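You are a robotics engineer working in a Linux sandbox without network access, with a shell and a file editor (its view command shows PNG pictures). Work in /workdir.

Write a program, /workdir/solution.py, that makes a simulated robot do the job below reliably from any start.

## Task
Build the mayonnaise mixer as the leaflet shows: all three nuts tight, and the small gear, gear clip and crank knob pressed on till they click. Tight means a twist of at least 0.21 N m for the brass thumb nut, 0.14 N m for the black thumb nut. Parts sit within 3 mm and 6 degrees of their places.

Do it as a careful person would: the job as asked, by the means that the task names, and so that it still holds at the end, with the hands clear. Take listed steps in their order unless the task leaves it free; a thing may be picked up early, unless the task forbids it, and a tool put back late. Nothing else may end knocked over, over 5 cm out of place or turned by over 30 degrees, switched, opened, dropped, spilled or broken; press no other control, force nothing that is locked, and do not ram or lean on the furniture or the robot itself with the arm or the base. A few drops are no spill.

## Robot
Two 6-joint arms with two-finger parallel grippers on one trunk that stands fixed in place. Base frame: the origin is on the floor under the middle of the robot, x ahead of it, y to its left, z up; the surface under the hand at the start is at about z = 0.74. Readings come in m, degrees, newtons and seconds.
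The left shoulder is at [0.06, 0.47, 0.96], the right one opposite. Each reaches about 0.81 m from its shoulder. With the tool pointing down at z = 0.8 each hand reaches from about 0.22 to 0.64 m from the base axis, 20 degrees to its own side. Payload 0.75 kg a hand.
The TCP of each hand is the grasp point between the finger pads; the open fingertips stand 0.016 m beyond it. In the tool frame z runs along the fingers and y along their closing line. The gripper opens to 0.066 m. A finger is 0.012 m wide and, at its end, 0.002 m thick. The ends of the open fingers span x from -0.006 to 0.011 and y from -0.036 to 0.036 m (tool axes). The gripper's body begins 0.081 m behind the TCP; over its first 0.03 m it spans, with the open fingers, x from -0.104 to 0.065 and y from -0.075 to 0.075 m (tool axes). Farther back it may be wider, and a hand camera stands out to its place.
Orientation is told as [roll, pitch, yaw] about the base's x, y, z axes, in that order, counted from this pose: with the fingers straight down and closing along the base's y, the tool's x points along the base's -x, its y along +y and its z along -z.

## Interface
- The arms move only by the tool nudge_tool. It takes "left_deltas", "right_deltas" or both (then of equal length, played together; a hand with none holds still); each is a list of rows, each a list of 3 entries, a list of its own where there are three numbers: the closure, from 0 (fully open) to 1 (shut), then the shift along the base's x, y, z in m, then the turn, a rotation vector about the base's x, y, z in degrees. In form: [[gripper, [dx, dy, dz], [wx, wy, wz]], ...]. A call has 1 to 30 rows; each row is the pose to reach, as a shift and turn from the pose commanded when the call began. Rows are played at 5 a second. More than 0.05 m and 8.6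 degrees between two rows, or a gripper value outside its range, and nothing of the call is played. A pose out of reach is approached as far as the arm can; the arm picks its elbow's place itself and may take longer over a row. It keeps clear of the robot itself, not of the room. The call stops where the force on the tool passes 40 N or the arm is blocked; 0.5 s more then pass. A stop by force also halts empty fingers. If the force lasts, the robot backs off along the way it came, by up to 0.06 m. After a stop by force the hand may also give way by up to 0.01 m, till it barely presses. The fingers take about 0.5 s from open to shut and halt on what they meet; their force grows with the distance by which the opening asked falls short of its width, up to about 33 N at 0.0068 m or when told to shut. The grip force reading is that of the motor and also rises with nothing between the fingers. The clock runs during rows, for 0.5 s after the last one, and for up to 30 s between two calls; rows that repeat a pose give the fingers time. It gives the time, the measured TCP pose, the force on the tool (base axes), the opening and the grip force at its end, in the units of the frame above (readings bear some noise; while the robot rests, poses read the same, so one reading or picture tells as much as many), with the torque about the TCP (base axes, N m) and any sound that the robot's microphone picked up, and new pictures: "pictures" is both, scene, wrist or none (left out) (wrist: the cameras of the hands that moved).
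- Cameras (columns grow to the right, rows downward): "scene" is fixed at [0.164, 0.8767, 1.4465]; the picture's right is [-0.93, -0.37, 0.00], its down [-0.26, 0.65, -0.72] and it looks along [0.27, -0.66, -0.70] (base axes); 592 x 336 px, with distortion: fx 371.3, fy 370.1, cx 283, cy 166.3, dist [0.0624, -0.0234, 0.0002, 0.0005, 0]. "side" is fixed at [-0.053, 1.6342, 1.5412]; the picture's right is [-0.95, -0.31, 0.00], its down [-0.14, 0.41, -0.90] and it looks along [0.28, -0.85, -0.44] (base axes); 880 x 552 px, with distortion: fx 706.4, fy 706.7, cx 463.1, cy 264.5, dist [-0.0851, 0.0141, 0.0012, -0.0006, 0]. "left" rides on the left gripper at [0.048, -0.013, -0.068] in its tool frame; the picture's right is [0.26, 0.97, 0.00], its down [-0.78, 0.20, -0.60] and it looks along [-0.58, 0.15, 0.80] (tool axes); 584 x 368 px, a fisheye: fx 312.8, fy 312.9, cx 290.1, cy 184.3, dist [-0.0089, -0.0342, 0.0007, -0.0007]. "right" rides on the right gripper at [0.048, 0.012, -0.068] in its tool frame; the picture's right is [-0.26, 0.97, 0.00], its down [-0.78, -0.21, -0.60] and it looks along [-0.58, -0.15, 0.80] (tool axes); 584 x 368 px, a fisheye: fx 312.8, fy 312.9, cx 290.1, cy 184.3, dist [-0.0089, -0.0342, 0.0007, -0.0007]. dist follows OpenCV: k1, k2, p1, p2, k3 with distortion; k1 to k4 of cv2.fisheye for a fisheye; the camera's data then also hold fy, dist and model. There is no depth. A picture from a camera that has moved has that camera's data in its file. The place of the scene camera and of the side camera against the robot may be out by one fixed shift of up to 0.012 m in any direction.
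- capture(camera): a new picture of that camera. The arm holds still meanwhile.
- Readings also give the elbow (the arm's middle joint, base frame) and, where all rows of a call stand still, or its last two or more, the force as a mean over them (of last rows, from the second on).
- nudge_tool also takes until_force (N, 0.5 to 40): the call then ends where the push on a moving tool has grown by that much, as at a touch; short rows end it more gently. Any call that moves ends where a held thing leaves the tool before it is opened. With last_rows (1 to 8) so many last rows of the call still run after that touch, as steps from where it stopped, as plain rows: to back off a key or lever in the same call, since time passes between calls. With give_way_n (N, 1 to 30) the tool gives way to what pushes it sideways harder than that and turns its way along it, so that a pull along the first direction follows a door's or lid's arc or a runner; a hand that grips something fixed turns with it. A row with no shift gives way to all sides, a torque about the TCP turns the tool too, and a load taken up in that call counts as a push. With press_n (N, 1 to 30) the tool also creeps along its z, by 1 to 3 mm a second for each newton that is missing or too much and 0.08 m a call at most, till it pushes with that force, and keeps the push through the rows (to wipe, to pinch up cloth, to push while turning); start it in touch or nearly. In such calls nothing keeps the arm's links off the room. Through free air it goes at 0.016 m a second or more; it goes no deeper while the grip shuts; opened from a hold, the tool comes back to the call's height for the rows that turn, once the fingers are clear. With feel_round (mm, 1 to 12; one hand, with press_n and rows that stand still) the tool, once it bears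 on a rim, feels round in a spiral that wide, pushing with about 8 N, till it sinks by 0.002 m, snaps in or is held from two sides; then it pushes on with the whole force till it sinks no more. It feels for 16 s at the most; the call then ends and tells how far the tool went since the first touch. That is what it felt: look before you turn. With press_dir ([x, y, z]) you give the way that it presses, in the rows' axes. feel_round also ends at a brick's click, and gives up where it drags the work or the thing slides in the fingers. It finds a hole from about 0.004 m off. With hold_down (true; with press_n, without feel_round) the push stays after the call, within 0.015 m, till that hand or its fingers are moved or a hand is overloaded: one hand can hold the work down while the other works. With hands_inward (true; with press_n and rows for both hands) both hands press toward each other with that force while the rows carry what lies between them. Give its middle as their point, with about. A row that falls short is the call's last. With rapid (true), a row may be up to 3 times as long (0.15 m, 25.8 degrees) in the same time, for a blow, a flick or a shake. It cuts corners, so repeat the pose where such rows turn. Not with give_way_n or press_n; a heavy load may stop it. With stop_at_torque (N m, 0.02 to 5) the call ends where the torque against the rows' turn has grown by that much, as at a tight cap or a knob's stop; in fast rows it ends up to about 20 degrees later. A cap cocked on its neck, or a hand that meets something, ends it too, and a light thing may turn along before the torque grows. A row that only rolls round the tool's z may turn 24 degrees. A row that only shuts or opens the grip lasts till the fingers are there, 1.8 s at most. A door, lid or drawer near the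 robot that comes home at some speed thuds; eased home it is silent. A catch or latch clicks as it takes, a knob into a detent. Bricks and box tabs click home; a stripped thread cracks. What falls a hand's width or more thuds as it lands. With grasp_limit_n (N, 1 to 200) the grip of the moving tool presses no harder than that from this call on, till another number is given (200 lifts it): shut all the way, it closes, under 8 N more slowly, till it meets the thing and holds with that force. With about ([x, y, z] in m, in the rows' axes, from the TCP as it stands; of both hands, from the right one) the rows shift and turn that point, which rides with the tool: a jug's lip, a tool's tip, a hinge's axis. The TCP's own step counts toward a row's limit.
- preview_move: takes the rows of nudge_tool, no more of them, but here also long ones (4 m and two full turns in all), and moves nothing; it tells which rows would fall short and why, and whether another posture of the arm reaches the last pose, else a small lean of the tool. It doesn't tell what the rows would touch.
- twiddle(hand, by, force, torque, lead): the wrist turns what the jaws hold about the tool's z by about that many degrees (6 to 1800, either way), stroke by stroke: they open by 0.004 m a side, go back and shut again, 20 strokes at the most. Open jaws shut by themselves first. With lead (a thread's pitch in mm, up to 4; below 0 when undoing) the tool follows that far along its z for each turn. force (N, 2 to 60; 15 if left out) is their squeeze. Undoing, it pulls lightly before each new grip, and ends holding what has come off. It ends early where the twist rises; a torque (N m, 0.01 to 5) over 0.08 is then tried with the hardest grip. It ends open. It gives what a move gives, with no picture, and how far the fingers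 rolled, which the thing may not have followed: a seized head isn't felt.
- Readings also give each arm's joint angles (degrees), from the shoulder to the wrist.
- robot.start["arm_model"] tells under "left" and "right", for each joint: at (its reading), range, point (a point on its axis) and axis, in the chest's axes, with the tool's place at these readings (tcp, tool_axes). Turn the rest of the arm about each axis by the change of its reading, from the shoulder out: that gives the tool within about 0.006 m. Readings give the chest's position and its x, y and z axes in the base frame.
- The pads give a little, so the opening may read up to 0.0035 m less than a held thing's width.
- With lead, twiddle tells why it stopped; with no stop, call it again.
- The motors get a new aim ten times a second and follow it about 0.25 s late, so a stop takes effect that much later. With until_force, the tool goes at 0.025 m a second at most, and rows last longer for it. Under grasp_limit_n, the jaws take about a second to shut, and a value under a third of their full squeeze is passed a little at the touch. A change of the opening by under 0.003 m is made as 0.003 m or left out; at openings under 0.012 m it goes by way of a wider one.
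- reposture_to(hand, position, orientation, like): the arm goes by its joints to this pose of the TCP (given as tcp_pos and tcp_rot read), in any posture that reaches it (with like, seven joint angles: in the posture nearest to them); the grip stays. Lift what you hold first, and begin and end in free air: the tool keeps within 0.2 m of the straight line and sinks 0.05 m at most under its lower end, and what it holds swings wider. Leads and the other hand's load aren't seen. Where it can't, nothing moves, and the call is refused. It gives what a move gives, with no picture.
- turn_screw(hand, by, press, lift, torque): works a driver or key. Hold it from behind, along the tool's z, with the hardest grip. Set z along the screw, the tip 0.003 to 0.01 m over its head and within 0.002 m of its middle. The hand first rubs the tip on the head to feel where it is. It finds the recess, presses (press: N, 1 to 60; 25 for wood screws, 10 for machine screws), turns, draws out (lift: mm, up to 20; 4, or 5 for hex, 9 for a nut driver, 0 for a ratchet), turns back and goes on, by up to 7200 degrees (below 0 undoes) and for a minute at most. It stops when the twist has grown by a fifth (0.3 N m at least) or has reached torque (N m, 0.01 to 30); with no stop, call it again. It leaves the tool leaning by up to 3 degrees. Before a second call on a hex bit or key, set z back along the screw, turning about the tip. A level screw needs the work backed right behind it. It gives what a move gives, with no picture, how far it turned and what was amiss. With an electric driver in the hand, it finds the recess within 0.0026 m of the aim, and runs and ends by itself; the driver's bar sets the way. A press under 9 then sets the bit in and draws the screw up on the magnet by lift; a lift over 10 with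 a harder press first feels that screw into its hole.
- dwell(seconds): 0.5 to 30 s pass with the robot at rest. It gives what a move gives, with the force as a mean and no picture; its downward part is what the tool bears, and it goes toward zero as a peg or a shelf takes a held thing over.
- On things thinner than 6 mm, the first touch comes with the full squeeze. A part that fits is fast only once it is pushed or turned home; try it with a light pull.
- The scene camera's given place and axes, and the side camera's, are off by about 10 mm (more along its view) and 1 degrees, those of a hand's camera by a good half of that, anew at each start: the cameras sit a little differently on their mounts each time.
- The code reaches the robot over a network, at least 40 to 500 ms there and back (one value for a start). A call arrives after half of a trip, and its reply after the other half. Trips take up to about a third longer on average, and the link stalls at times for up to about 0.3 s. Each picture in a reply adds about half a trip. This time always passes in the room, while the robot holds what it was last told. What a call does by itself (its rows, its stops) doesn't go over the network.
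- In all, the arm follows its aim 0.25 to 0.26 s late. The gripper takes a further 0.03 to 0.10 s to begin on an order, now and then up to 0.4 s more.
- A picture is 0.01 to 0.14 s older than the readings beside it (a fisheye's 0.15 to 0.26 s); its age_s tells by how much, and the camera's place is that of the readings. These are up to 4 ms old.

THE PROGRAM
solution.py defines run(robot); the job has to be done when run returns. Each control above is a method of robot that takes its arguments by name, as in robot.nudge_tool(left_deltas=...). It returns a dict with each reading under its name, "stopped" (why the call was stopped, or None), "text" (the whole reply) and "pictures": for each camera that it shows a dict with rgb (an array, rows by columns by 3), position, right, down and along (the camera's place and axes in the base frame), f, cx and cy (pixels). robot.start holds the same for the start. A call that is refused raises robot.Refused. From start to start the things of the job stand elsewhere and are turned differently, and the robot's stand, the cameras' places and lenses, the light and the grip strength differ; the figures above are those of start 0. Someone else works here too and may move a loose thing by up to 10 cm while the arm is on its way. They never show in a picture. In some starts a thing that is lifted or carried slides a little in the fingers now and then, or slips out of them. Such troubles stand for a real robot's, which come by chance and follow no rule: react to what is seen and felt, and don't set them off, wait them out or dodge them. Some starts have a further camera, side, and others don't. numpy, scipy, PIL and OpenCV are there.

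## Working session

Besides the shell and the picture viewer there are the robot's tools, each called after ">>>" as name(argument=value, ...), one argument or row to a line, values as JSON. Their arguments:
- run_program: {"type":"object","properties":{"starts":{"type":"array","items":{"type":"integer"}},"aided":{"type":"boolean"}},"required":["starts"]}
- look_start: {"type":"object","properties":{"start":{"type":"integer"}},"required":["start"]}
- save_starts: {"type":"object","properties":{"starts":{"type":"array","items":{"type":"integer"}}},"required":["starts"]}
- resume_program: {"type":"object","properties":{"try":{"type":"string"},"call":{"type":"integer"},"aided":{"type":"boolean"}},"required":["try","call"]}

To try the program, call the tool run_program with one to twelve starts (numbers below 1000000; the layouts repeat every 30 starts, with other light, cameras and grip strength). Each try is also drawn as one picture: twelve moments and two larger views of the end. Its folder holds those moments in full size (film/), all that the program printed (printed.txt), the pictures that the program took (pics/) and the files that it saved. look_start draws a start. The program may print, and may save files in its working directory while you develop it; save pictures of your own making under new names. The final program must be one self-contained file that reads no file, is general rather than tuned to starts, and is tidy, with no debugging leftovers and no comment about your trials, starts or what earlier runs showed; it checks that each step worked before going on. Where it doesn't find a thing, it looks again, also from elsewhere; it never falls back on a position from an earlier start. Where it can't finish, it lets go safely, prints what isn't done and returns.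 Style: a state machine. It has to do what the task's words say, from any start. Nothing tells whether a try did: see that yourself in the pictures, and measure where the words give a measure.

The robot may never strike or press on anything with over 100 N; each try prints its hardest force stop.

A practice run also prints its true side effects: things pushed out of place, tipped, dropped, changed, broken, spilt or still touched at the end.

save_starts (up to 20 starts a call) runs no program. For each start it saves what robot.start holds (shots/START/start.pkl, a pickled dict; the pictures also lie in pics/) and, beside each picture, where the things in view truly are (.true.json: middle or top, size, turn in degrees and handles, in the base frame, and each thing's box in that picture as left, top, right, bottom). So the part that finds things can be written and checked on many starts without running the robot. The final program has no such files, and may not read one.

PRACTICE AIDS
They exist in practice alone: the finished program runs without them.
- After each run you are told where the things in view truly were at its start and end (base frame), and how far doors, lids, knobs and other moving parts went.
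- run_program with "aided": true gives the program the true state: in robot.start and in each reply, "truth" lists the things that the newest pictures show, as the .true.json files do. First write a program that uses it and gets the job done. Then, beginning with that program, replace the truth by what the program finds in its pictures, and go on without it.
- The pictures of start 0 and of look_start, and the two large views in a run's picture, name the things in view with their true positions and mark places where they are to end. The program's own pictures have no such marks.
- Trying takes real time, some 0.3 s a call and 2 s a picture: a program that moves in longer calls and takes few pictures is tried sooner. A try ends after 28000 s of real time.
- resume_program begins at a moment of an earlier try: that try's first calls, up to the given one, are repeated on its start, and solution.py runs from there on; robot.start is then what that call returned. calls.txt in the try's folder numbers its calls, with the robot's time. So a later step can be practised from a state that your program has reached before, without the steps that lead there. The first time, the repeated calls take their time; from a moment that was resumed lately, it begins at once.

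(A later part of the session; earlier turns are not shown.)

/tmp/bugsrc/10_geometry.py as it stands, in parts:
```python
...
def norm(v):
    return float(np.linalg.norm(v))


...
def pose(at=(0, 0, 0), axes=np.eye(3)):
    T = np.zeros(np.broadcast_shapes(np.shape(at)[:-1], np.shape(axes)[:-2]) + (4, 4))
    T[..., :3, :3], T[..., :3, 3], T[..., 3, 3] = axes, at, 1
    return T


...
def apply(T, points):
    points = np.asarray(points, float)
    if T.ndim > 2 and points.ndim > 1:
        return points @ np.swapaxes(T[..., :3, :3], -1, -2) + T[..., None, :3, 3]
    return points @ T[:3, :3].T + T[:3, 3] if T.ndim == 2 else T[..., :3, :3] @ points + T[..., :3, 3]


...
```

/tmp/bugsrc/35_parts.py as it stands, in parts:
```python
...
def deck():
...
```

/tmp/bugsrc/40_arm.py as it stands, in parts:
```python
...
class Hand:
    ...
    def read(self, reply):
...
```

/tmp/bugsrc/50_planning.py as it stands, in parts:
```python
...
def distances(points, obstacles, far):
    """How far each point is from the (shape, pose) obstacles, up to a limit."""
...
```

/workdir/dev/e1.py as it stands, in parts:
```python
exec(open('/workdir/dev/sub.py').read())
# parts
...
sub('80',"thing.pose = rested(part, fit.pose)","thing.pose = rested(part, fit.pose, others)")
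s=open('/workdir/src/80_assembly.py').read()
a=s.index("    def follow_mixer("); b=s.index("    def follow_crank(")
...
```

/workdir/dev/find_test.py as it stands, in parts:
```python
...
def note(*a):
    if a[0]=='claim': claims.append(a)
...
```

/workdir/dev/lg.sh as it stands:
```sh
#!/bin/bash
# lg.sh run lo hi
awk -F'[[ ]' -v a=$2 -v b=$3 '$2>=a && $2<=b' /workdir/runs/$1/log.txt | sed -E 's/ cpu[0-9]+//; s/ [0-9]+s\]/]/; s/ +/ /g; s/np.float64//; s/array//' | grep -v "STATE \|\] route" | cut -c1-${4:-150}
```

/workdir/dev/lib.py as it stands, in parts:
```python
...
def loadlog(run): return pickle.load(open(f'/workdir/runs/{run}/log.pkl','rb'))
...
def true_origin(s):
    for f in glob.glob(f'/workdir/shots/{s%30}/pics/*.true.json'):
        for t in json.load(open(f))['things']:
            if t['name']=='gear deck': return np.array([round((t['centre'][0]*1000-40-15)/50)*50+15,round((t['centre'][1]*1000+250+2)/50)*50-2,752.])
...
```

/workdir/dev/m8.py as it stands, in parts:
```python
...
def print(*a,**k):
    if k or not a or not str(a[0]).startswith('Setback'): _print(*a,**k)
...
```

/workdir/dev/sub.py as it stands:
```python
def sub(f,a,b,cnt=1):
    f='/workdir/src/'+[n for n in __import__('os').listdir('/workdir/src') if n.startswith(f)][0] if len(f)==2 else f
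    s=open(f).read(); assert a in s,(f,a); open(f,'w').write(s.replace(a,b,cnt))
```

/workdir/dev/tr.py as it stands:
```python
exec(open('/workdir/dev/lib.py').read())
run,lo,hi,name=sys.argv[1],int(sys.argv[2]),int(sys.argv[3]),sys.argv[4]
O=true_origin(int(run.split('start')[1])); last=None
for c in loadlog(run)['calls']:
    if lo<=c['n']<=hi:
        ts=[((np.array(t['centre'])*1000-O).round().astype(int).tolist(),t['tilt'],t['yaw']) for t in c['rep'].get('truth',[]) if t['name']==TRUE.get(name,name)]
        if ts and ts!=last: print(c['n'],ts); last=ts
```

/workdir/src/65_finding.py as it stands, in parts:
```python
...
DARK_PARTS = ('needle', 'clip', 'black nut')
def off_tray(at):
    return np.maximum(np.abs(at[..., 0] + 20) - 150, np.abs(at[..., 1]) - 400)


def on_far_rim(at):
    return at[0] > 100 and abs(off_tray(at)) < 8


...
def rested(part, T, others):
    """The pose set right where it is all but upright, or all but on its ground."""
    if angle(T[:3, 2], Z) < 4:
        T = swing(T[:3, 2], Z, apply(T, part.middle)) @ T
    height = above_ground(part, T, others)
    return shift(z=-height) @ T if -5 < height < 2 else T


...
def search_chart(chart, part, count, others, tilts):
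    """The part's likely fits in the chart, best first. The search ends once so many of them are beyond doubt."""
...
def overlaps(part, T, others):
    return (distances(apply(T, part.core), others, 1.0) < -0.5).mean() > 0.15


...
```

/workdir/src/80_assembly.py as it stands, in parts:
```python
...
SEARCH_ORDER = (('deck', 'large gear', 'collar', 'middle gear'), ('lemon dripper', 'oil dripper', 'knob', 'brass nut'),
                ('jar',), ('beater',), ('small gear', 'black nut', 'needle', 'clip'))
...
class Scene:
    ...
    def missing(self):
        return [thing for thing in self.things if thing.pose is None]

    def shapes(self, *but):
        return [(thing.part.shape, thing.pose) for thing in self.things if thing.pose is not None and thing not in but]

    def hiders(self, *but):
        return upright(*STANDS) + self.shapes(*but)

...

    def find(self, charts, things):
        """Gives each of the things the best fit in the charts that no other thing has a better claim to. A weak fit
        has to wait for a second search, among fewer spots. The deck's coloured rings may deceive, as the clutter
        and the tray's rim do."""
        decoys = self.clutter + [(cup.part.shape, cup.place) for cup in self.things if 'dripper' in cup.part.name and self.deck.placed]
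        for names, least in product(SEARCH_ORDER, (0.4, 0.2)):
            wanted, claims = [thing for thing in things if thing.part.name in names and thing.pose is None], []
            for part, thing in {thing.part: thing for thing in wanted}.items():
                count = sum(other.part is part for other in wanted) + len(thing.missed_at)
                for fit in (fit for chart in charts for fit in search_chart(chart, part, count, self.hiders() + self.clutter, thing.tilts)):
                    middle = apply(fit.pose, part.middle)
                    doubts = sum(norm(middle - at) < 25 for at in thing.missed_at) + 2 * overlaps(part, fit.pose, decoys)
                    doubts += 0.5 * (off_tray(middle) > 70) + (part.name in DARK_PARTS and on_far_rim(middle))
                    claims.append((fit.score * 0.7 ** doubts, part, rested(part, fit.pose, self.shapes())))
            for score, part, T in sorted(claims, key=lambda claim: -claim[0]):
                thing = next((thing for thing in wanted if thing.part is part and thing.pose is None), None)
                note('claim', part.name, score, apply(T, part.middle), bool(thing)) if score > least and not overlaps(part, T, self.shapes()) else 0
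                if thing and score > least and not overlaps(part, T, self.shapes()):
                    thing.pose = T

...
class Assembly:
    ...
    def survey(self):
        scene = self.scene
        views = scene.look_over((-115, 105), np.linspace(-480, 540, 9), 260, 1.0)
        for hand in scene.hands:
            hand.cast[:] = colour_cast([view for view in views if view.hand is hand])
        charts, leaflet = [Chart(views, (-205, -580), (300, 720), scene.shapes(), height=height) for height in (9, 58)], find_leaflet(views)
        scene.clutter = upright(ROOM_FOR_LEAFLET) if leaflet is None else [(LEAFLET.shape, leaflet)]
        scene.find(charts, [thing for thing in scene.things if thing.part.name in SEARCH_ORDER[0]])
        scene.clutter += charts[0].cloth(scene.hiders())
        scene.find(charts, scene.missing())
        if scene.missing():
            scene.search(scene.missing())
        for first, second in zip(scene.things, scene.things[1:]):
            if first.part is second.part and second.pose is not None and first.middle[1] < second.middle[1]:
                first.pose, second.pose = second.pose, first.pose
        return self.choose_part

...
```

```bash
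cd /workdir; export OMP_NUM_THREADS=1 OPENBLAS_NUM_THREADS=1; cat > /tmp/chk.py <<'E'
exec(open('/workdir/dev/lib.py').read())
for run,hi in (('037_start372',5),)+tuple((r.split('/')[1],40) for r in glob.glob('runs/*_start42')+glob.glob('runs/*_start72')+glob.glob('runs/*_start162')):
    O=true_origin(12); log=loadlog(run); last=None; print(run)
    for c in log['calls'][:hi]:
        r=c['rep']; t=[((np.array(t['centre'])*1000-O).round().tolist(),t['tilt']) for t in r.get('truth',[]) if t['name']=='beater']
        if 'left_tcp_pos' in r and (hi<9 or t and t!=last): print(c['n'],r['t'],(np.array(r['left_tcp_pos'])*1000-O).round(),(np.array(r['right_tcp_pos'])*1000-O).round(),r.get('heard'),t)
        last=t or last
E
python3 /tmp/chk.py; grep -n "def beater" -A22 src/35_parts.py; sed -n 1,75p src/35_parts.py
```

```text
037_start372
1 3.4 [-219.  246.  347.] [-252. -362.  395.] None [([-128.0, 212.0, 56.0], 0)]
2 6.2 [-128.  105.  294.] [-253. -363.  395.] None [([-128.0, 212.0, 56.0], 0)]
3 13.2 [-218.   14.  243.] [-253. -363.  394.] None [([-128.0, 212.0, 56.0], 0)]
4 18.4 [ -7. 256. 220.] [-253. -363.  394.] None [([-110.0, 219.0, 25.0], 114)]
5 21.2 [-12. 222. 255.] [-253. -363.  394.] None [([-110.0, 219.0, 25.0], 114)]
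020_start42
1 3.3 [-222.  250.  343.] [-254. -363.  397.] None [([-128.0, 212.0, 56.0], 0)]
029_start72
68 212.2 [-270.  187.  134.] [-262. -362.  394.] None [([-193.0, 123.0, 16.0], 103)]
80 272.1 [-250.  472.  397.] [-177.  103.   56.] None [([-193.0, 124.0, 46.0], 103)]
81 279.2 [-250.  472.  397.] [-69.  12. 443.] None [([-60.0, 28.0, 435.0], 71)]
82 283.2 [-250.  472.  397.] [  5. -13. 143.] None [([1.0, -1.0, 121.0], 1)]
83 284.7 [-250.  472.  397.] [  7. -13. 133.] None [([2.0, 0.0, 110.0], 1)]
84 286.4 [-250.  472.  397.] [  6. -10. 126.] None [([1.0, 2.0, 102.0], 1)]
85 287.2 [-250.  472.  397.] [  5. -11. 122.] None [([0.0, 1.0, 98.0], 1)]
86 288.1 [-250.  472.  397.] [  4. -10. 125.] None [([-1.0, 2.0, 102.0], 1)]
87 288.9 [-250.  472.  397.] [  3. -11. 124.] None [([-2.0, 1.0, 101.0], 1)]
88 290.4 [-250.  472.  397.] [  3. -12. 116.] None [([-2.0, 1.0, 92.0], 1)]
89 292.2 [-250.  472.  397.] [  5. -10. 115.] None [([0.0, 3.0, 92.0], 2)]
90 293.6 [-250.  472.  397.] [  4.  -9. 113.] None [([-1.0, 3.0, 90.0], 3)]
91 299.2 [-250.  472.  397.] [  3.  -9. 111.] None [([-2.0, 3.0, 88.0], 4)]
92 304.8 [-250.  472.  397.] [  2.  -8. 109.] None [([-3.0, 4.0, 86.0], 5)]
94 307.0 [-250.  472.  397.] [  1.  -8. 139.] None [([-2.0, 4.0, 117.0], 4)]
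95 313.7 [-250.  472.  397.] [-59. -14. 170.] None [([-56.0, 10.0, 162.0], 81)]
96 317.5 [-250.  472.  397.] [  2. -15. 138.] None [([3.0, -1.0, 123.0], 1)]
97 318.9 [-250.  472.  397.] [  1. -16. 125.] None [([2.0, -1.0, 110.0], 1)]
98 320.6 [-250.  472.  397.] [ -0. -15. 115.] None [([0.0, 0.0, 100.0], 1)]
99 321.4 [-250.  472.  397.] [ -1. -13. 114.] None [([0.0, 1.0, 98.0], 1)]
100 322.2 [-250.  472.  397.] [ -0. -14. 114.] None [([0.0, 1.0, 99.0], 1)]
101 323.6 [-250.  472.  397.] [ -0. -14. 109.] None [([0.0, 1.0, 94.0], 1)]
102 324.9 [-250.  472.  397.] [ -3. -16. 104.] None [([-2.0, -1.0, 88.0], 1)]
103 326.5 [-250.  472.  397.] [ -3. -16.  95.] None [([-2.0, -1.0, 79.0], 1)]
104 327.9 [-250.  472.  397.] [ -3. -16.  95.] None [([-2.0, -1.0, 79.0], 2)]
105 333.5 [-250.  472.  397.] [ -4. -16.  95.] None [([-3.0, -1.0, 79.0], 3)]
107 339.9 [-250.  472.  397.] [ -4. -16.  94.] None [([-3.0, 0.0, 79.0], 3)]
026_start72
1 2.7 [-206.  224.  318.] [-251. -365.  395.] None [([-128.0, 212.0, 56.0], 0)]
36 110.2 [-92. 168. 164.] [-261. -361.  394.] None [([-192.0, 124.0, 17.0], 104)]
37 112.3 [-90. 289. 164.] [-261. -361.  394.] None [([-193.0, 123.0, 16.0], 103)]
031_start162
1 3.0 [-191.  193.  276.] [-253. -362.  396.] None [([-128.0, 212.0, 56.0], 0)]
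76:def beater():
77-    s = Shape(1).rod(3.75, 76.9, 109.5).circle(2.75, 111).rod(3.75, 0, 57.6, weight=0.4).tube(2.75, 109, 111)
78-    s.rod(6.8, 57.6, 76.9).circle(6.8, 76.9).circle(6.8, 57.6, weight=0.5).tube(33.5, 5, 49, opaque=False)
79-    s.spacing = 2.5
80-    for T in spin(2, np.arange(6) * 60):
81-        for a, b in (((6, 0, 59.9), (33.2, 0, 49.7)), ((35.2, 0, 44.7), (35.2, 0, 8.4)), ((32.2, 0, 5.4), (22, 0, 5.4))):
82-            s.line(*apply(T, [a, b]), 0.9, weight=0.5)
83-    return Part('beater', s, grips((0, 0, 70), 13.6, (0, 15, 30, 45), (0, 92), depths=(7,), slacks=(16,)), period=60, tumbles=(9, 90, 102, 114))
84-
85-
86-def collar():
87-    s = Shape(2.5).circle(58.2, 13.4).circle(44.1, 13.4).circle(58.2, 6.9).circle(44.1, 0, weight=0.6).circle(49, 0, weight=0.5)
88-    s.tube(58.2, 6.9, 13.4, bore=44.1).tube(49, 0, 8, bore=44.1)
89-    return Part('collar', s, grips((51.1, 0, 10), 14.1, (90, 270), (0, 52), depths=(8, 4)), (0.48, -0.53), tilts=(0, 11))
90-
91-
92-def deck():
93-    corners = [(-45.1, -100.2), (12.1, -100.2), (12.1, -22.1), (114.2, -22.1), (114.2, 22.1), (12.1, 22.1), (12.1, 100.2), (-45.1, 100.2)]
94-    s = Shape(2.5).outline(corners, 9.8).outline(corners, 0, weight=0.4).box(-45.1, 12.1, -100.2, 100.2, 0, 9.8).box(7, 114.2, -22.1, 22.1, 0, 9.8)
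95-    s.spacing = 1.2
96-    for side in (1, -1):
97-        s.circle(8, 9.8, (-15, side * 85)).circle(15, 9.8, (-28, side * 24)).circle(8.65, 9.8, (-28, side * 24))
98-    s.circle(8, 9.8)
# ----------------------------------------------------------------------------
# The parts: how they look, where the fingers may take them, and where they go.
# ----------------------------------------------------------------------------
ENDWISE = 90    # the lean of a grip by a part's two ends, and of no other
TIPPED = 30    # a tilt from which a squat part rocks back upright when it is let go


@dataclass
class Grip:
    pose: np.ndarray    # of the tool, in the part's frame
    touch: np.ndarray    # the point between the pads, in the part's frame
    lean: float
    width: float
    opening: float
    cost: float


def grips(touch, width, ways=(0,), leans=(0, 60), cost=0.0, depths=(10, 6, 3), slacks=(14, 7), floor=-99.0, ceiling=199.0):
    """The ways to take a part at one spot: closing across each of these ways, leaning from its axis within that
    range, more or less deep, but with the corners of the fingertips between floor and ceiling."""
    found = []
    for lean in (lean for a in (0, 10, *range(20, 181, 8)) if leans[0] <= a <= leans[1] for lean in {a, -a}):
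        sin, cos = abs(np.sin(np.radians(lean))), np.cos(np.radians(lean))
        deepest = ((touch[2] - floor if cos > 0 else ceiling - touch[2]) - 7.5 * sin) / abs(cos)
        for depth in sorted({min(depth, deepest) for depth in depths if deepest > 1}):
            found += [Grip(pose(touch) @ spin(2, way) @ spin(1, 180 + lean) @ shift(x=-1.5, z=depth - FINGERTIP), np.array(touch, float),
                           lean, width, min(width + slack, FULL_OPENING), cost + min((lean / 55) ** 2, 6.5) + 3 / (depth + 1) + 4 / slack)
                      for way in ways for slack in slacks]
    return found


def ill_seen(found, low, high, cost):
    """The grips, with a further cost for those leans at which the hand's camera hardly shows how the part is held."""
    for grip in found:
        grip.cost += cost * (low < grip.lean < high)
    return found


def endwise(length, depth):
    """The ways to take a lying part by its two ends, which serve only to get it to a freer spot."""
    middle = np.array([0, 0, length / 2])
    return [Grip(pose(middle) @ spin(1, -90) @ spin(2, 90) @ grip.pose, middle, ENDWISE, length, grip.opening, grip.cost)
            for grip in grips((0, 0, 0), length, (0, 180), (0, 0), 8.0, (depth,), (12, 6))]


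class Part:
    """A kind of part. Its frame has z along its axis, from its lower end. Its tint is the logarithm of red and of
    blue over green, and its period is the turn that leaves it the same. It is looked for at its tilts, after a fall
    at its tumbles too, and it may be put down at its rests."""

    def __init__(self, name, shape, grips, tint=None, period=0.0, tilts=(0,), tumbles=(), rests=(0,)):
        self.name, self.shape, self.grips, self.tint, self.period = name, shape, grips, tint, period
        self.tilts, self.tumbles, self.rests = tilts, tumbles, rests
        low, high = shape.skin.min(0), shape.skin.max(0)
        self.size = norm(high - low)
        points = np.column_stack(grid(*np.linspace(low, high, 24).T))
        core = points[shape.distance(points, opaque=True) < -1.2]
        self.middle, self.core = core.mean(0), core[::1 + len(core) // 150]
        self.spins = spin(2, np.arange(0, 360, period or 15))


def base():
    by_post = [grip for at in POSTS[:2] for z in (40, 60, 80)
               for grip in grips((*at, z), 17.4, range(0, 360, 20), (44, 92), z / 30, (9,), (20,))]
    return Part('base', BASE, by_post, period=360)


def jar():
    s = Shape(3).circle(55.2, 74.5).circle(51.2, 74.5).circle(51.2, 3.2).circle(55.2, 0, weight=0.5).line((0, 0, 0), (0, 0, 74), 55.2)
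    s.tube(55.2, 0, 75, bore=51.2, opaque=False).tube(55.2, 0, 3.2, opaque=False)
    s.spacing = 1
    s.rod(9.05, 3.2, 25.3).circle(9.05, 25.3).circle(6.1, 25.3).circle(9.05, 3.2, weight=0.5)
    return Part('jar', s, grips((53.2, 0, 62), 4, (90, 270), (0, 52), depths=(12,), slacks=(20,)))
```

```bash
cd /workdir; cat src/50_planning.py; cat src/70_handling.py
```

```text
# ----------------------------------------------------------------------------
# Planning: clearance, ways through free air, and places to look from.
# ----------------------------------------------------------------------------
GAZE = unit([0, -0.24, 1])    # where a thing is best seen in a hand camera: just beyond the fingertips
STANDOFF = 42.0    # how far behind its grip the tool takes a last look
LIFT = 32.0    # how far a part is lifted off its ground


class Trouble(Exception):
    """A step can't be done the way it was tried."""


def distances(points, obstacles, far):
    """How far each point is from the (shape, pose) obstacles, up to a limit."""
    free = np.full(len(points), float(far))
    x, y, z = points.T.copy()
    for shape, T in obstacles if len(points) else ():
        skin = apply(T, shape.skin)
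        low, high = skin.min(0) - far, skin.max(0) + far
        near = np.flatnonzero((z < high[2]) & (y > low[1]) & (y < high[1]) & (x > low[0]) & (x < high[0]))
        if len(near):
            free[near] = np.minimum(free[near], shape.distance(apply(inv(T), points[near])))
    return free


def clearance(poses, points, obstacles, far=60.0):
    """For each pose of the points: how far they stay from the obstacles, beyond the room that they need."""
    free = distances(apply(poses, points[:, :3]).reshape(-1, 3), obstacles, far)
    return (free.reshape(len(poses), len(points)) - points[:, 3]).min(1)


def moving_points(hand):
    points = gripper_points(max(hand.opening, FULL_OPENING * (1 - hand.closure)))
    if hand.load:
        points = np.vstack([points, np.pad(apply(hand.load[1], hand.load[0].skin), ((0, 0), (0, 1)))])
    return points


def routes(hand, q):
    """Ways to a posture as lists of postures, the plainest first: at ever higher levels, and then with runs along
    the tool at the ends."""
    ends = np.array([hand.joints, q])
    for runs in ((0, 0), (0, 60), (60, 0), (60, 60), (110, 110)):
        begin, end = backed = np.where(np.array(runs)[:, None], hand.joints_for(hand.tool_at(ends) @ shift(z=-np.array(runs))), ends)
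        if not any(runs) or np.abs(backed - ends).max() < 60 and hand.margin(backed).min() > min(hand.margin(ends).min() - 1, 0):
            heights, levers = hand.tool_at(backed)[:, 2, 3], np.maximum([-jacobian(a)[2, 1] for a in backed], 4)
            for level in heights.min() + np.array([0, 40, 80, 120, 170, 240, 330, 600]):
                rises = np.clip((level - heights) / levers, 0, 42)
                arch = [a + 0.04 * (b - a) - (0, rise, 0, 0, 0, 0) for a, b, rise in zip(backed, backed[::-1], rises) if rise]
                yield [begin] * bool(runs[0]) + arch + [end] * bool(runs[1]) + [q]


def travel(hand, q, obstacles, room=20.0, **options):
    """Goes to a posture through free air."""
    points, best = moving_points(hand), (-np.inf,)
    for k, corners in enumerate(routes(hand, q)):
        fine = np.concatenate([np.linspace(a, b, 2 + int(np.abs(b - a).max() / 2.5)) for a, b in zip([hand.joints] + corners, corners)])
        poses = hand.tool_at(fine)
        free = clearance(poses, points, obstacles)
        need = np.minimum.reduce([np.full(len(fine), room)] + [
            free[end] - 2 + 0.25 * np.linalg.norm(poses[:, :3, 3] - poses[end, :3, 3], axis=1) for end in (0, -1)])
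        best = max(best, (min((free - need).min(), 0) - 0.1 * k, free.min() - min(free[0], free[-1], 0), corners), key=lambda way: way[0])
        if best[0] > -0.1 * (k + 1):
            break
    note('route', k, best[0], best[1], free[0], free[-1]) if k > 7 else 0
    if best[1] < -6:
        raise Trouble(f'there is no free way for the {hand.name} arm')
    reply = hand.swing_through(best[2], **options)
    if reply['stopped'] or hand.fell_short:
        raise Trouble(f'the {hand.name} arm did not get through ({reply["stopped"] or "out of reach"})')
    return reply


def lookouts(hand, point, distance, obstacles, room=15.0):
    """The postures from which the hand's camera sees the point: joints, and the direction from point to camera."""
    way, lean, roll = grid(np.arange(0, 360, 30), np.arange(5, 66, 10), np.arange(0, 360, 20))
    frames = pose(point) @ spin(2, way) @ spin(1, lean) @ shift(z=distance)
    tools = frames @ spin(2, roll) @ swing(GAZE, -Z) @ inv(hand.mount)
    q = hand.joints_for(tools)
    ok = hand.margin(q) > 3
    ok[ok] = clearance(tools[ok], np.vstack([moving_points(hand), OPEN_GRIPPER]), obstacles) > room
    return q[ok], frames[ok, :3, 2]


def effort(hand, q, begin=None):
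    """About the seconds that it takes to get to each posture."""
    return np.linalg.norm((q - (hand.joints if begin is None else begin)) * (1.3, 1.3, 1, 0.8, 0.8, 0.8), axis=-1) / 37


def look_from(hand, q, obstacles):
    travel(hand, q, obstacles, rest=2, pictures='wrist')
    return hand.view()


def access(hand, tools, opening, rise, obstacles, care=1.0):
    """For each tool pose, what it costs to come and go there: with open fingers along the tool, and from above.
    A stretched arm moves less exactly, which counts as much as the care."""
    stations = np.stack([tools @ shift(z=-back) for back in (0, 10, 24, STANDOFF)] + [shift(z=rise) @ tools], 1)
    q = hand.joints_for(stations)
    spare = hand.margin(q).min(1)
    cost = np.where((spare > 0) & (np.ptp(q, axis=1).max(1) < 50), 3 / (2 + np.abs(spare)), np.inf)
    points, free = gripper_points(opening), np.full(len(tools), np.inf)
    for k in range(4):
        ok = np.isfinite(cost)
        free[ok] = np.minimum(free[ok], clearance(stations[ok, k], points, obstacles, 14.0) - 0.5 * k)
        cost[free < 0.3] = np.inf
    stretch = (np.maximum(70 - q[:, 0, 2], 0) / 26) ** 2
    return cost + 3 / (0.7 + np.clip(free, 0, 4)) + (q[:, 0, 3] / 150) ** 2 + (q[:, 0, 5] / 300) ** 2 + care * stretch


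def grip_costs(hand, grips, poses, rise, obstacles, care=1.0):
    """The cost of access for each grip (rows) with the part at each pose (columns)."""
    tools = poses @ np.array([grip.pose for grip in grips])[:, None]
    openings = np.array([grip.opening for grip in grips])
    costs = np.zeros(tools.shape[:2])
    for opening in set(openings):
        rows = openings == opening
        costs[rows] = access(hand, tools[rows].reshape(-1, 4, 4), opening, rise, obstacles, care).reshape(-1, len(poses))
    return costs


@dataclass
class Hold:
    """A hand's grip on a part, and the pose of the part that suits it best out of several."""
    cost: float
    hand: Hand
    grip: Grip
    pose: np.ndarray


def holds(hands, part, poses, rise, obstacles, care=1.0, extra=0.0):
    """A hold for each hand and grip."""
    return [Hold(grip.cost / 2 + row.min(), hand, grip, poses[row.argmin()]) for hand in hands
            for grip, row in zip(part.grips, grip_costs(hand, part.grips, poses, rise, obstacles, care) + extra)]


def choice_of(options):
    """The best holds, no two of them with the same hand and lean."""
    kept = {}
    for hold in sorted(options, key=lambda hold: hold.cost):
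        if np.isfinite(hold.cost):
            kept.setdefault((hold.hand, hold.grip.lean), hold)
    return list(kept.values())[:14]


def resting_poses(part, tilt, things):
    """Poses at that tilt on free spots of the tray. Those of one row differ only by a turn about the part's axis."""
    spots = np.column_stack(grid(np.arange(-155, 120, 12), np.arange(-380, 381, 12), [8]))
    reach = np.linalg.norm(apply(spin(1, tilt), part.shape.skin - part.middle)[:, :2], axis=1).max()
    roll = 25 if tilt > 45 and part.size < 50 else 3
    spots = spots[(distances(spots, things, reach + 20) > reach + 12) & (off_tray(spots) < -reach - roll)] * (1, 1, 0)
    lying = spin(1, tilt) @ pose(-part.middle)
    lying = shift(z=-apply(lying, part.shape.skin)[:, 2].min()) @ lying
    ways, twins = (np.arange(0, 360, 30), (0, 180)) if tilt else ([0], np.arange(0, 360, 15))
    return (pose(spots[::1 + len(spots) // 36])[:, None] @ spin(2, ways) @ lying).reshape(-1, 1, 4, 4) @ spin(2, twins)


def plan_stopover(part, takes, gives, things, obstacles):
    """Where to put the part down so that it can be taken anew for one of the holds that give it to its place:
    the cost in all, the hold that takes it now, and its pose there."""
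    def costs_at(poses, hold):
        costs = grip_costs(hold.hand, [hold.grip], poses.reshape(-1, 4, 4), LIFT, obstacles, 0.5)
        return hold.cost + hold.grip.cost / 2 + costs.reshape(poses.shape[:2])
    best, takes = (np.inf, None, None), choice_of(takes)
    for tilt in part.rests:
        poses = resting_poses(part, tilt, things)
        if len(poses) and takes and (tilt <= 90 or best[1] is None):
            settled = pose(poses[..., :3, 3] * (1, 1, 0)) @ spin(2, heading(poses[..., :3, 0])) if tilt == TIPPED else poses
            onward = np.min([costs_at(settled, hold).min(1) for hold in choice_of(gives)] + [np.full(len(poses), 30)], 0)
            costs = np.array([costs_at(poses, hold) for hold in takes]) + onward[:, None] + 2.5 * bool(tilt and TIPPED in part.rests)
            k, row, twin = np.unravel_index(costs.argmin(), costs.shape)
            best = min(best, (costs.min(), takes[k], poses[row, twin]), key=lambda plan: plan[0])
    return best


# ----------------------------------------------------------------------------
# What a hand does with a part.
# ----------------------------------------------------------------------------
def work_fingers(hand, width, **options):
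    hand.set_opening(width)
    return hand.nudge([np.zeros(6)], **options)


def go_straight(hand, T, step=12.0, **options):
    reply = hand.straight_to(T, step, **options)
    if reply['stopped'] or hand.fell_short:
        raise Trouble(f'the {hand.name} hand did not get through ({reply["stopped"] or "out of reach"})')
    return reply


def squared(held, grip):
    """The pose of a part in the tool frame once the pads have centred it and set it square."""
    touch = apply(held, grip.touch)
    closing = held[:3, :3] @ grip.pose[:3, 1]
    return shift(y=-touch[1]) @ swing(closing, Y, touch) @ held


def holding(hand, grip):
    return hand.closure == 1 and -3.4 < hand.opening - grip.width < 1.8


def grasp(hand, part, grip, T, obstacles, hiders):
    """Takes a last look at a part that is about at that pose, and shuts the fingers on it. Gives its pose as seen."""
    hand.set_opening(grip.opening)
    view = look_from(hand, hand.joints_for(T @ grip.pose @ shift(z=-STANDOFF)), obstacles)
    fit = refit([view], part, T, hiders, 1.5, 1.5)
    note('last look', fit.score, fit.count, twist(fit.pose @ pose(grip.touch), T @ pose(grip.touch)))
    if fit.score < 0.3:
        raise Trouble(f'the {part.name} is not before the fingers')
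    low = grip.width < 6 or part.name == 'middle gear'    # for these the fingertips go down to the ground
    tool = fit.pose @ grip.pose @ shift(z=2.0 * low)
    go_straight(hand, tool @ shift(z=-20))
    hand.settle(tool @ shift(z=-20), (0, 0, 10), 1.2, 2)
    go_straight(hand, tool, 6)
    hand.settle(tool, (0, 0, 10), 1.5, 2)
    if norm(apply(tool, (0, 0, 10)) - apply(hand.tool, (0, 0, 10))) > 5:
        raise Trouble(f'the fingers are held up at the {part.name}')
    work_fingers(hand, 0)
    note('gripped', hand.opening, grip.width, twist(np.eye(4), inv(hand.tool) @ tool), hand.squeeze)
    if not holding(hand, grip):
        raise Trouble(f'the fingers missed the {part.name}')
    return fit.pose


def drag(hand, point, step):
    """Slides what the fingers hold at that point over its ground, bit by bit and with no more force than it takes.
    Gives the shift that it has made."""
    begin, gone, force = hand.tool, np.zeros(3), 6.0
    for _ in range(30):
        if (step - gone) @ unit(step) < 2 or force > 26 or hand.reply['stopped']:
            break
        way, before = unit(step - gone), gone
        hand.follow(hand.joints_for(pose(gone + way * [[2], [4]]) @ begin), push=hand.pushing(force * way, point), touching=True)
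        gone = (apply(hand.tool, point) - apply(begin, point)) * (1, 1, 0)
        note('drag', force, gone, twist(hand.tool, begin)[2:], hand.opening, hand.reply[hand.name + '_contact_force'], [t['centre'] + [t['yaw'], t['tilt']] for t in LOG.truth.get('gear deck', [])])
        force += np.interp((gone - before) @ way, (1, 3, 5, 9), (2, 0, 0, -2))
    ease(hand)
    return (apply(hand.tool, point) - apply(begin, point)) * (1, 1, 0)


def measure_load(hand, part, grip):
    """Finds where the part is in the fingers; it may have slid or swung between the pads. Gives how far, at most,
    it is from where it was thought to be."""
    if not holding(hand, grip):
        raise Trouble(f'the {part.name} is not in the fingers')
    view, held = hand.view(), hand.load[1]
    view.pose, view.blockers = hand.mount, view.blockers[:1]
    down, touch = -hand.tool[2, :3] * (1, 0, 1), apply(held, grip.touch)

    def fit(slide, swung):
        guess = pose(slide * down) @ turn(swung * Y, touch) @ held
        found = fit_shape([view], part.shape, guess, [1.5, 0.4, 1.5, 1.0, 4, 1.5], 10, pivot=grip.touch, axes=held[:3, :3].T)
        found.score -= 0.008 * sum(gap(found.pose @ pose(grip.touch), held @ pose(grip.touch)))
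        return found
    best = max((fit(slide, swung) for slide in (0, 3.5, 7) for swung in (0, -7, 7, -15, 15)), key=lambda found: found.score)
    note('in hand', best.score, best.count, hand.opening, twist(best.pose @ pose(grip.touch), held @ pose(grip.touch)))
    if best.score > 0.27:
        hand.load = part.shape, best.pose
    return np.linalg.norm(apply(hand.load[1], part.shape.skin) - apply(held, part.shape.skin), axis=1).max()


def height_over(hand, goal):
    """How far the held part is above its goal."""
    return float((hand.tool @ hand.load[1])[2, 3] - goal[2, 3])


def tool_for(hand, goal, above=0.0):
    return shift(z=above) @ goal @ inv(hand.load[1])


def bear_down(hand, goal, force, circle=0.0, **options):
    """Pushes the held part straight down from the height where it is. It goes round its goal in a widening
    spiral meanwhile if a radius is given."""
    tip = hand.load[1][:3, 3]
    miss = (goal[:3, 3] - apply(hand.tool, tip)) * (1, 1, 0)
    turns = np.linspace(0, 3, 22) if circle else np.zeros(1)
    spiral = circle * np.sqrt(turns / 3)[:, None] * spin(2, 360 * turns)[:, :3, 0]
    path = hand.joints + hand.wrist_step(tip, miss + np.vstack([[np.zeros(3)] * 2, spiral, [np.zeros(3)]]))
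    hand.side[1] = 1
    ramp = np.minimum(np.arange(1, len(path) + 1) / 3, 1)[:, None]
    return hand.follow(path, push=ramp * hand.pushing(-force * Z, tip), touching=True, **options)


def slide_on(hand, goal, depth, entered, aside):
    """Lowers the held part onto its peg or into its hole, which begins at that depth over the goal. False if it
    doesn't get down to the height at which it has entered, or ends further aside than it can be."""
    tip = hand.load[1][:3, 3]
    hand.steer(tool_for(hand, goal, depth + 3.5), tip)
    hand.settle(tool_for(hand, goal, depth + 3), tip)
    note('aimed', twist(hand.tool @ hand.load[1], goal))
    hand.steer(tool_for(hand, goal, max(depth - 4.5, -0.5)), tip, 2.0, touching=True)
    for circle in (0, 2, 3.5, 5):
        note('entering', circle, height_over(hand, goal) - depth, twist(hand.tool @ hand.load[1], goal)[:2])
        if height_over(hand, goal) < entered - 0.6 * (circle < 3) or hand.reply['stopped']:
            break
        bear_down(hand, goal, 4.5, circle)
    return height_over(hand, goal) < entered and norm((apply(hand.tool, tip) - goal[:3, 3])[:2]) < aside


def push_home(hand, goal, within):
    """Takes a part that has entered its place down till it is that near its seat, if it can."""
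    tip = hand.load[1][:3, 3]
    if height_over(hand, goal) > 3:
        along = shift(z=-height_over(hand, goal)) @ hand.tool
        hand.steer(blend(along, tool_for(hand, goal), 0.3), tip, 3.0, touching=True)
    for force, circle, near in ((3, 0, 0.8), (6, 1.5, within - 0.8), (9, 2.5, within)):
        note('seating', force, twist(hand.tool @ hand.load[1], goal))
        if height_over(hand, goal) < near:
            break
        bear_down(hand, goal, force, circle)


def press_down(hand, goal, forces, clicks):
    """Bears down harder and harder till more than so many clicks have been heard, or the fingers slide past the goal."""
    for force in forces:
        if hand.clicks > clicks or height_over(hand, goal) < -3 or hand.reply['stopped']:
            break
        bear_down(hand, goal, force, rest=3)
        note('press', force, twist(hand.tool @ hand.load[1], goal), brief(hand.reply))
    ease(hand)
    return hand.clicks > clicks


def ease(hand):
    """Takes the push off."""
    hand.follow([hand.joints], touching=True)


def back_off(hand):
    """Leaves a place with open fingers along the tool, or with a load straight up, as far as the arm can."""
    hand.straight_to(shift(z=LIFT) @ hand.tool if hand.load else hand.tool @ shift(z=-STANDOFF), 9)


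def pressing_tools(top):
    """Tool poses in which the lower corners of the fingertips touch a level top, and each one's corner in the tool frame."""
    way, lean = grid(np.arange(0, 360, 15), np.arange(-60, 61, 10))
    corners = np.column_stack([4 + 5.5 * np.sign(lean), 0 * way, 0 * way + FINGERTIP])
    return top @ spin(2, way) @ spin(1, 180 - lean) @ pose(-corners), corners


def best_stroke(hand, centre, G, opening, obstacles):
    """The best clockwise sweep about the z axis of a pose that the arm can make with the tool at G in it: its worth,
    where it begins, and how many degrees it has. A long one is good, and so is a bent elbow."""
    ways = -np.arange(0, 360, 5)
    tools = centre @ spin(2, ways) @ G
    q = hand.joints_for(tools)
    ok = (hand.margin(q) > 2) & (q[:, 4] > 22) & (np.abs(np.roll(q, -1, 0) - q).max(1) < 16)
    ok[ok] = clearance(tools[ok], gripper_points(opening), obstacles, 14.0) > 1.5
    strokes = []
    for bend in (36, 44, 52, 60):
        fine = np.tile(ok & (q[:, 2] > bend), 2)
        lengths = [5 * max(np.argmin(fine[k:]) - 1, 0) for k in range(len(ways))]
        strokes.append((np.log(max(max(lengths) - 12, 0.1)) + bend / 22, ways[np.argmax(lengths)], max(lengths)))
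    return max(strokes)


def sweep(hand, centre, G, begin, end, sink=0.0, pace=7.8, **options):
    """Turns the tool about the z axis of a pose, from one way to another, while it sinks."""
    shares = np.linspace(0, 1, 2 + int(abs(end - begin) / pace))[1:]
    return hand.follow(hand.joints_for(shift(z=-sink * shares) @ centre @ spin(2, begin + (end - begin) * shares) @ G), **options)
```

```bash
cd /workdir; bash dev/lg.sh 037_start380 43 95 150 | head -42; python3 dev/tr.py 037_start380 52 90 "mixer jar" | cut -c1-100 | head -24; echo;  bash dev/lg.sh 037_start380 405 416 150 | head; grep -h "^\[41[01] .*route" runs/037_start380/log.txt
```

```text
[44] spot jar 0.55 1094 [ 1.23 -1.49 -0.69] 0.17 -0.85
[44] spot needle 0.33 236 [ -0.3 8.62 -34.94] 75.36 3.14
[44] spot collar 0.82 366 [-0.51 0.83 0.9 ] 0.21 0.73
[44] plan right 2.63 least 1.12 1.01 lean -28 [53.2 0. 62. ] 24
[46] last look 0.52 361 [-1.07 2.32 -0.37 0.44 -0.17 -0. ]
[50] gripped 3.9 4 [-0.49 0.35 0.89 0.12 -0.11 -0.25] 30.3
[51] in hand 0.52 407 3.9 [-1.01 -0.24 0.01 -0.67 -0.05 1.74]
[53] in hand 0.16 413 2.4 [-1.16 0.12 0.25 0.64 -1.86 0.4 ]
[53] parent 0.57 513 [-0.5 0.89 -0.23 -0. 0.22 -0.13]
[57] aimed [ 2.23 1.05 14.81 -0.54 -2.04 0.1 ]
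[58] entering 0 9.49 [1.74 1.78]
[59] entering 2 9.38 [1.1 1.49]
[60] entering 3.5 9.02 [1.05 0.99]
[61] entering 5 8.49 [1.61 0.38]
[62] SETBACK the jar does not go on
[66] in hand 0.22 390 2.4 [ 4.64 -0.62 8.84 0.37 0.24 -0.2 ]
[66] mixer 0.59 516 [-0.24 1.15 -0.29 -0.03 0.21 -0.13] base [0. 0.] 0.0
[66] parent 0.58 516 [-0.19 1.12 -0.26 0.01 0.21 -0.08]
[70] aimed [ 1.77 1.24 14.49 0.61 -1.1 -0.14]
[71] entering 0 9.61 [2.22 0.9 ]
[71] SETBACK the jar does not go on
[75] in hand 0.43 389 2.4 [ 4.61 0.01 11.53 1.38 1.31 -0.25]
[76] in hand 0.54 389 2.4 [ 0.37 -0.06 0.59 -0.15 -0.44 0.09]
[76] mixer 0.54 544 [-0.41 0.72 0.03 0.02 0.27 -0.11] base [0. 0.] 0.0
[76] parent 0.54 544 [-0.32 0.62 -0.03 0.03 0.23 -0.05]
[80] aimed [-0.69 0.54 6.77 0.17 -0.55 0.18]
[81] entering 0 -2.74 [0.57 0.87]
[82] entering 2 -3.28 [-0.4 -0.9]
[82] seating 3 [-0.4 -0.9 1.72 -0.15 -0.55 0.1 ]
[83] seating 6 [-0.2 -0.6 0.99 0.04 -0.77 -0.04]
[88] mixer 0.53 1928 [-0.12 0.38 0.43 0.12 0.24 -0.11] base [0. 0.] 0.0
[88] CHECK jar 0.47 1047 [-0.82 -0.25 -1.68] 0.06 TRUE [-1 -1 55] z [18 93] tilt 0
[90] spot beater 0.65 1221 [0.09 0.39 0.6 ] 0.19 0.59
[90] spot needle 0.62 203 [ 0.22 0.75 -1.97] 82.85 -0.85
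[90] plan right 2.28 least 1.13 1.11 lean -10 [ 0. 0. 70.] 29.6
[91] last look 0.55 572 [ 0.2 0.14 0.65 -0.05 0.19 0.16]
[95] gripped 12.9 13.6 [-1.57 -0.52 -1.09 -0.13 -0.01 0.17] 29.8
52 [([1, -4, 69], 2, -174.0)]
53 [([1, 0, 55], 0, -174.0)]
56 [([1, 1, 55], 0, -174.0)]
60 [([1, 0, 55], 0, -174.0)]
61 [([1, 0, 55], 0, -173.0)]
64 [([-1, -3, 78], 3, -172.0)]
65 [([-1, -2, 68], 2, -174.0)]
66 [([0, -1, 58], 2, -174.0)]
67 [([2, 0, 56], 0, -174.0)]
68 [([1, 0, 55], 0, -174.0)]
69 [([2, 0, 55], 0, -174.0)]
73 [([0, 0, 82], 1, -174.0)]
74 [([0, -4, 69], 2, -174.0)]
75 [([0, -1, 58], 2, -174.0)]
76 [([-1, -2, 69], 0, -174.0)]
77 [([-1, 1, 64], 0, -174.0)]
78 [([-2, -1, 62], 0, -173.0)]
79 [([-2, 0, 62], 0, -173.0)]
81 [([-1, 1, 57], 0, -173.0)]
82 [([-1, -1, 57], 1, -174.0)]
83 [([-1, -1, 56], 1, -174.0)]
85 [([-1, -1, 55], 0, -174.0)]

[407] mixer 0.83 570 [ 0.05 -0.64 0.05 0.03 0.04 0.01] base [-1.47 -0.01] 0.34
[407] CHECK lemon dripper 0.8 374 [-0.49 1.72 -2.6 ] 0.61 TRUE [-29 -24 133] z [107 160] tilt 0
[410] spot needle 0.37 454 [ 0.71 -1.53 -0.85] 82.18 -1.42
[410] plan right 4.18 least 2.15 1.16 lean 44 [ 0. 0. 53.] 29.6
[411] SETBACK there is no free way for the right arm
[414] spot needle 0.39 444 [-0.13 0.82 -0.64] 83.78 0.08
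[414] plan left 5.69 least 2.5 1.16 lean 68 [ 0. 0. 53.] 29.6
[415] last look 0.67 222 [-0.31 -0.09 0.03 -0.11 -0.06 -0.56]
[411 979s cpu191] route 39 -18.47 -6.51 51.0 8.5
```

```bash
cd /workdir; bash dev/lg.sh 037_start371 460 520 150 | head -42; python3 dev/tr.py 037_start371 466 520 "drip needle" | cut -c1-100 | head -24
```

```text
[463] gripped 14.7 15.6 [-0.38 -2.81 -0.53 0.59 -0.35 0.11] 28.4
[464] in hand 0.41 138 14.7 [ 0.28 0.11 -1.89 0.74 -3.33 2.34]
[467] in hand 0.53 80 14.7 [ 0.29 0.5 2.48 -1.31 14.98 -2.26]
[468] in hand 0.66 81 14.7 [ 0.3 0.09 -0.24 -0.77 1.46 -0.95]
[468] parent 0.46 26 [-0.38 -1.02 -0.11 0.07 -0.02 -0. ]
[472] aimed [ 2.94 -1.07 17.12 -1.56 -0.92 -0.41]
[473] entering 0 0.19 [2.58 0.98]
[474] entering 2 -0.07 [2.07 0.98]
[475] entering 3.5 0.14 [2.06 3.15]
[476] entering 5 -0.75 [3.17 3.02]
[477] SETBACK the needle does not go on
[482] in hand 0.35 77 14.5 [-1.93 0.98 3.44 -0.59 -1.4 -0.82]
[483] in hand 0.37 77 14.5 [-0.11 0.08 0.22 -0.35 0.16 -0.5 ]
[483] mixer 0.87 109 [-1.15 0.79 -0.24 -0.13 0. -0.15] base [0.01 0.47] -0.05
[483] parent 0.38 32 [-1.93 0.37 -0.03 -0.02 -0.13 -0. ]
[487] aimed [ 2.32 -0.23 19.81 -0.13 0.82 0.45]
[488] entering 0 -6.13 [0.63 1.3 ]
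[489] seating 3 [ 0.65 1.02 -1.4 0.1 1. 0.08]
[494] mixer 0.79 502 [-1.13 0.82 0.39 -0.03 -0.02 -0.09] base [0.01 0.47] -0.05
[494] CHECK needle 0.22 216 [-0.59 5.2 -2.88] 5.26 TRUE [-30 4 147] z [116 178] tilt 19
[494] SETBACK the needle is not in its place
[496] mixer 0.69 484 [ 0.34 0.14 0.17 0.04 0.14 -0.25] base [0.01 0.47] -0.05
[496] BASE TRUE [ 34 1 129] z [108 150] tilt 0 [-90.0]
[498] mixer 0.78 390 [-0.57 0.29 0.39 -0.13 -0.16 -0.13] base [0.01 0.47] -0.05
[498] CHECK lemon dripper 0.82 308 [ 0.27 -0.44 -2.45] 0.98 TRUE [-28 -23 133] z [107 160] tilt 0
[500] mixer 0.82 310 [-0.59 0.01 0.04 0.02 -0.16 -0.01] base [0.01 0.47] -0.05
[500] CHECK needle 0.24 212 [-5.33 -2.06 -3.45] 1.9 TRUE [-30 4 147] z [116 178] tilt 19
[500] SETBACK the needle is not in its place
[502] mixer 0.68 469 [ 0.2 -0.02 0.21 0.09 0.21 -0.29] base [0.01 0.47] -0.05
[502] BASE TRUE [ 34 1 129] z [108 150] tilt 0 [-90.0]
[504] mixer 0.84 369 [-0.14 0.11 0.58 -0.19 -0.2 -0.08] base [0.01 0.47] -0.05
[504] CHECK lemon dripper 0.86 374 [ 0.69 -0.9 -2.75] 0.27 TRUE [-28 -23 133] z [107 160] tilt 0
[512] claim needle 0.33 [105.8 2.43 40.66] True
[512] claim needle 0.24 [123.08 -34.72 7.9 ] False
[512] claim needle 0.21 [-78.24 52.87 8.71] False
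[514] spot needle 0.11 41 [ -2.09 -0.88 -31.26] 102.5 0.09
[516] spot needle 0.07 332 [-0.83 2.39 1.32] 79.76 0.0
[516] SETBACK the needle is not where it was
466 [([-26, -24, 209], 5, 76.0), ([-30, 26, 147], 3, 92.0)]
467 [([-26, -27, 198], 5, 75.0), ([-30, 26, 147], 3, 92.0)]
468 [([-32, -22, 201], 11, 75.0), ([-30, 26, 147], 3, 92.0)]
469 [([-38, -21, 169], 25, 74.0), ([-30, 26, 147], 3, 92.0)]
470 [([-37, -20, 168], 24, 74.0), ([-30, 26, 147], 3, 92.0)]
471 [([-37, -19, 168], 24, 74.0), ([-30, 26, 147], 3, 92.0)]
472 [([-36, -21, 166], 23, 73.0), ([-30, 26, 147], 3, 92.0)]
473 [([-34, -20, 163], 20, 72.0), ([-30, 26, 147], 3, 92.0)]
474 [([-34, -19, 163], 20, 72.0), ([-31, 26, 147], 4, 92.0)]
475 [([-34, -17, 163], 20, 71.0), ([-30, 26, 147], 3, 92.0)]
476 [([-33, -16, 163], 21, 70.0), ([-30, 27, 147], 3, 92.0)]
477 [([-31, -15, 163], 23, 64.0), ([-29, 27, 147], 3, 92.0)]
478 [([-31, -15, 163], 22, 64.0), ([-29, 27, 147], 3, 92.0)]
479 [([-34, -13, 192], 22, 63.0), ([-29, 27, 147], 3, 92.0)]
480 [([-17, -17, 207], 58, -78.0), ([-29, 27, 147], 3, 92.0)]
481 [([-32, -16, 212], 20, 1.0), ([-29, 27, 147], 3, 92.0)]
482 [([-28, -15, 210], 19, 1.0), ([-29, 27, 147], 3, 92.0)]
483 [([-27, -15, 204], 18, 1.0), ([-29, 27, 147], 3, 92.0)]
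484 [([-27, -14, 172], 19, 1.0), ([-29, 27, 147], 3, 92.0)]
485 [([-29, -14, 170], 19, 1.0), ([-29, 27, 147], 3, 92.0)]
486 [([-29, -15, 171], 19, 1.0), ([-29, 27, 147], 3, 92.0)]
487 [([-26, -14, 175], 18, 1.0), ([-29, 27, 147], 3, 92.0)]
488 [([-28, -13, 163], 19, 1.0), ([-29, 27, 147], 3, 92.0)]
489 [([-28, -13, 154], 19, 1.0), ([-29, 27, 147], 3, 92.0)]
```

```bash
cd /workdir; python3 - <<'E'
exec(open('/workdir/dev/sub.py').read())
s=open('src/80_assembly.py').read()
a=s.index("    def find(self, charts, things):"); b=s.index("            for score, part, T in sorted(claims")
s=s[:a]+'''    def doubts_about(self, thing, T):
        """How much speaks against the thing being at that pose. The clutter, the deck's coloured rings and the tray's
        rim may deceive, and so may any thing that an upright needle's head would be over."""
        part, middle = thing.part, apply(T, thing.part.middle)
        decoys = self.clutter + [(cup.part.shape, cup.place) for cup in self.things if 'dripper' in cup.part.name and self.deck.placed]
        over_thing = part.name == 'needle' and T[2, 2] > 0.9 and distances(T[None, :3, 3], self.shapes(), 15)[0] < 12
        doubts = sum(norm(middle - at) < 25 for at in thing.missed_at) + 2 * (overlaps(part, T, decoys) or over_thing)
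        return doubts + 0.5 * (off_tray(middle) > 70) + (part.name in DARK_PARTS and on_far_rim(middle))

    def find(self, charts, things):
        """Gives each of the things the best fit in the charts that no other thing has a better claim to. A weak fit
        has to wait for a second search, among fewer spots."""
        for names, least in product(SEARCH_ORDER, (0.4, 0.2)):
            wanted, claims = [thing for thing in things if thing.part.name in names and thing.pose is None], []
            for part, thing in {thing.part: thing for thing in wanted}.items():
                count = sum(other.part is part for other in wanted) + len(thing.missed_at)
                for fit in (fit for chart in charts for fit in search_chart(chart, part, count, self.hiders() + self.clutter, thing.tilts)):
                    claims.append((fit.score * 0.7 ** self.doubts_about(thing, fit.pose), part, rested(part, fit.pose, self.shapes())))
'''+s[b:]
open('src/80_assembly.py','w').write(s)
sub('80','''        scene.find(charts, scene.missing())
        if scene.missing():
''','''        scene.find(charts, scene.missing())
        for thing in scene.missing():
            thing.fell = True
        scene.find(charts, scene.missing())
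        if scene.missing():
''')
sub('70','''    note('in hand', best.score''','''    if best.score < 0.27:
        best = max((fit(slide, swung) for slide in (11, 15, 20) for swung in (0, -7, 7)), key=lambda found: found.score)
    note('in hand', best.score''')
E
cat dev/held_test.py; export OMP_NUM_THREADS=1 OPENBLAS_NUM_THREADS=1; (python3 dev/find_test.py 037_start372 037_start376 > /tmp/f1.txt 2>&1 &  python3 dev/find_test.py 037_start380 037_start383 > /tmp/f2.txt 2>&1; wait); cat /tmp/f1.txt /tmp/f2.txt
```

```text
exec(open('/workdir/dev/lib.py').read())
VERBOSE=False
D=pickle.load(open('/workdir/held.pkl','rb'))
class H: pass
def replay(r,held=None):
    v=getview(r['run'],r['d']); h=H(); h.view=lambda:v; part=PARTS[r['name']]; h.load=part.shape,r['held'] if held is None else held; h.mount=r['d']['mount']; h.tool=r['tool']; h.opening=r['d']['opening']; h.closure=1
    try: measure_load(h,part,Grip(**r['grip']))
    except (Trouble,AttributeError): pass
    return h.load[1]
def err(r,held):
    part=PARTS[r['name']]; T=r['tool']@held; c=(part.shape.skin.min(0)+part.shape.skin.max(0))/2
    return inv(r['tool'])[:3,:3]@(apply(T,c)-r['centre']), angle(T[:3,2],Z)-r['tilt']
if __name__=='__main__':
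    names=sys.argv[1:] or [n for n in PARTS]
    for name in names:
        rows=[]; last=None
        for r in D:
            if r['name']!=name or (r['pulled'] and 'TILT' not in os.environ): continue
            prior=r['held'] if r['first'] or last is None or last[0]!=r['run'] else last[1]
            got=replay(r,prior); last=r['run'],got
            (p0,t0),(p1,t1)=err(r,prior),err(r,got); rows.append(np.r_[p0,t0,p1,t1,r['first']])
            if norm(p1)>4.5 or abs(t1)>5: print('  ',r['run'],r['d']['n'],r['first'],'lean',r['grip']['lean'],r['grip']['touch'],'prior',p0.round(1),round(t0,1),'fit',p1.round(1),round(t1,1),'true tilt',r['tilt'])
        if rows:
            R=np.array(rows); F=R[R[:,8]==1]; print(name,len(R),'first prior rms',np.sqrt((F[:,:4]**2).mean(0)).round(1),'first fit',np.sqrt((F[:,4:8]**2).mean(0)).round(1),'all fit mean',R[:,4:8].mean(0).round(1),'sd',R[:,4:8].std(0).round(1))
372 154s weak: knob 0.43 beater 0.21 needle 0.42 | false: | beater off 20 tilt 4/113
376 79s weak: needle 0.47 needle 0.43 | false: | needle off 152 tilt 9/3
380 84s weak: needle 0.42 | false: clip 0.53[-80 245] |
383 79s weak: needle 0.44 needle 0.41 | false: | needle off 189 tilt 10/71
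```

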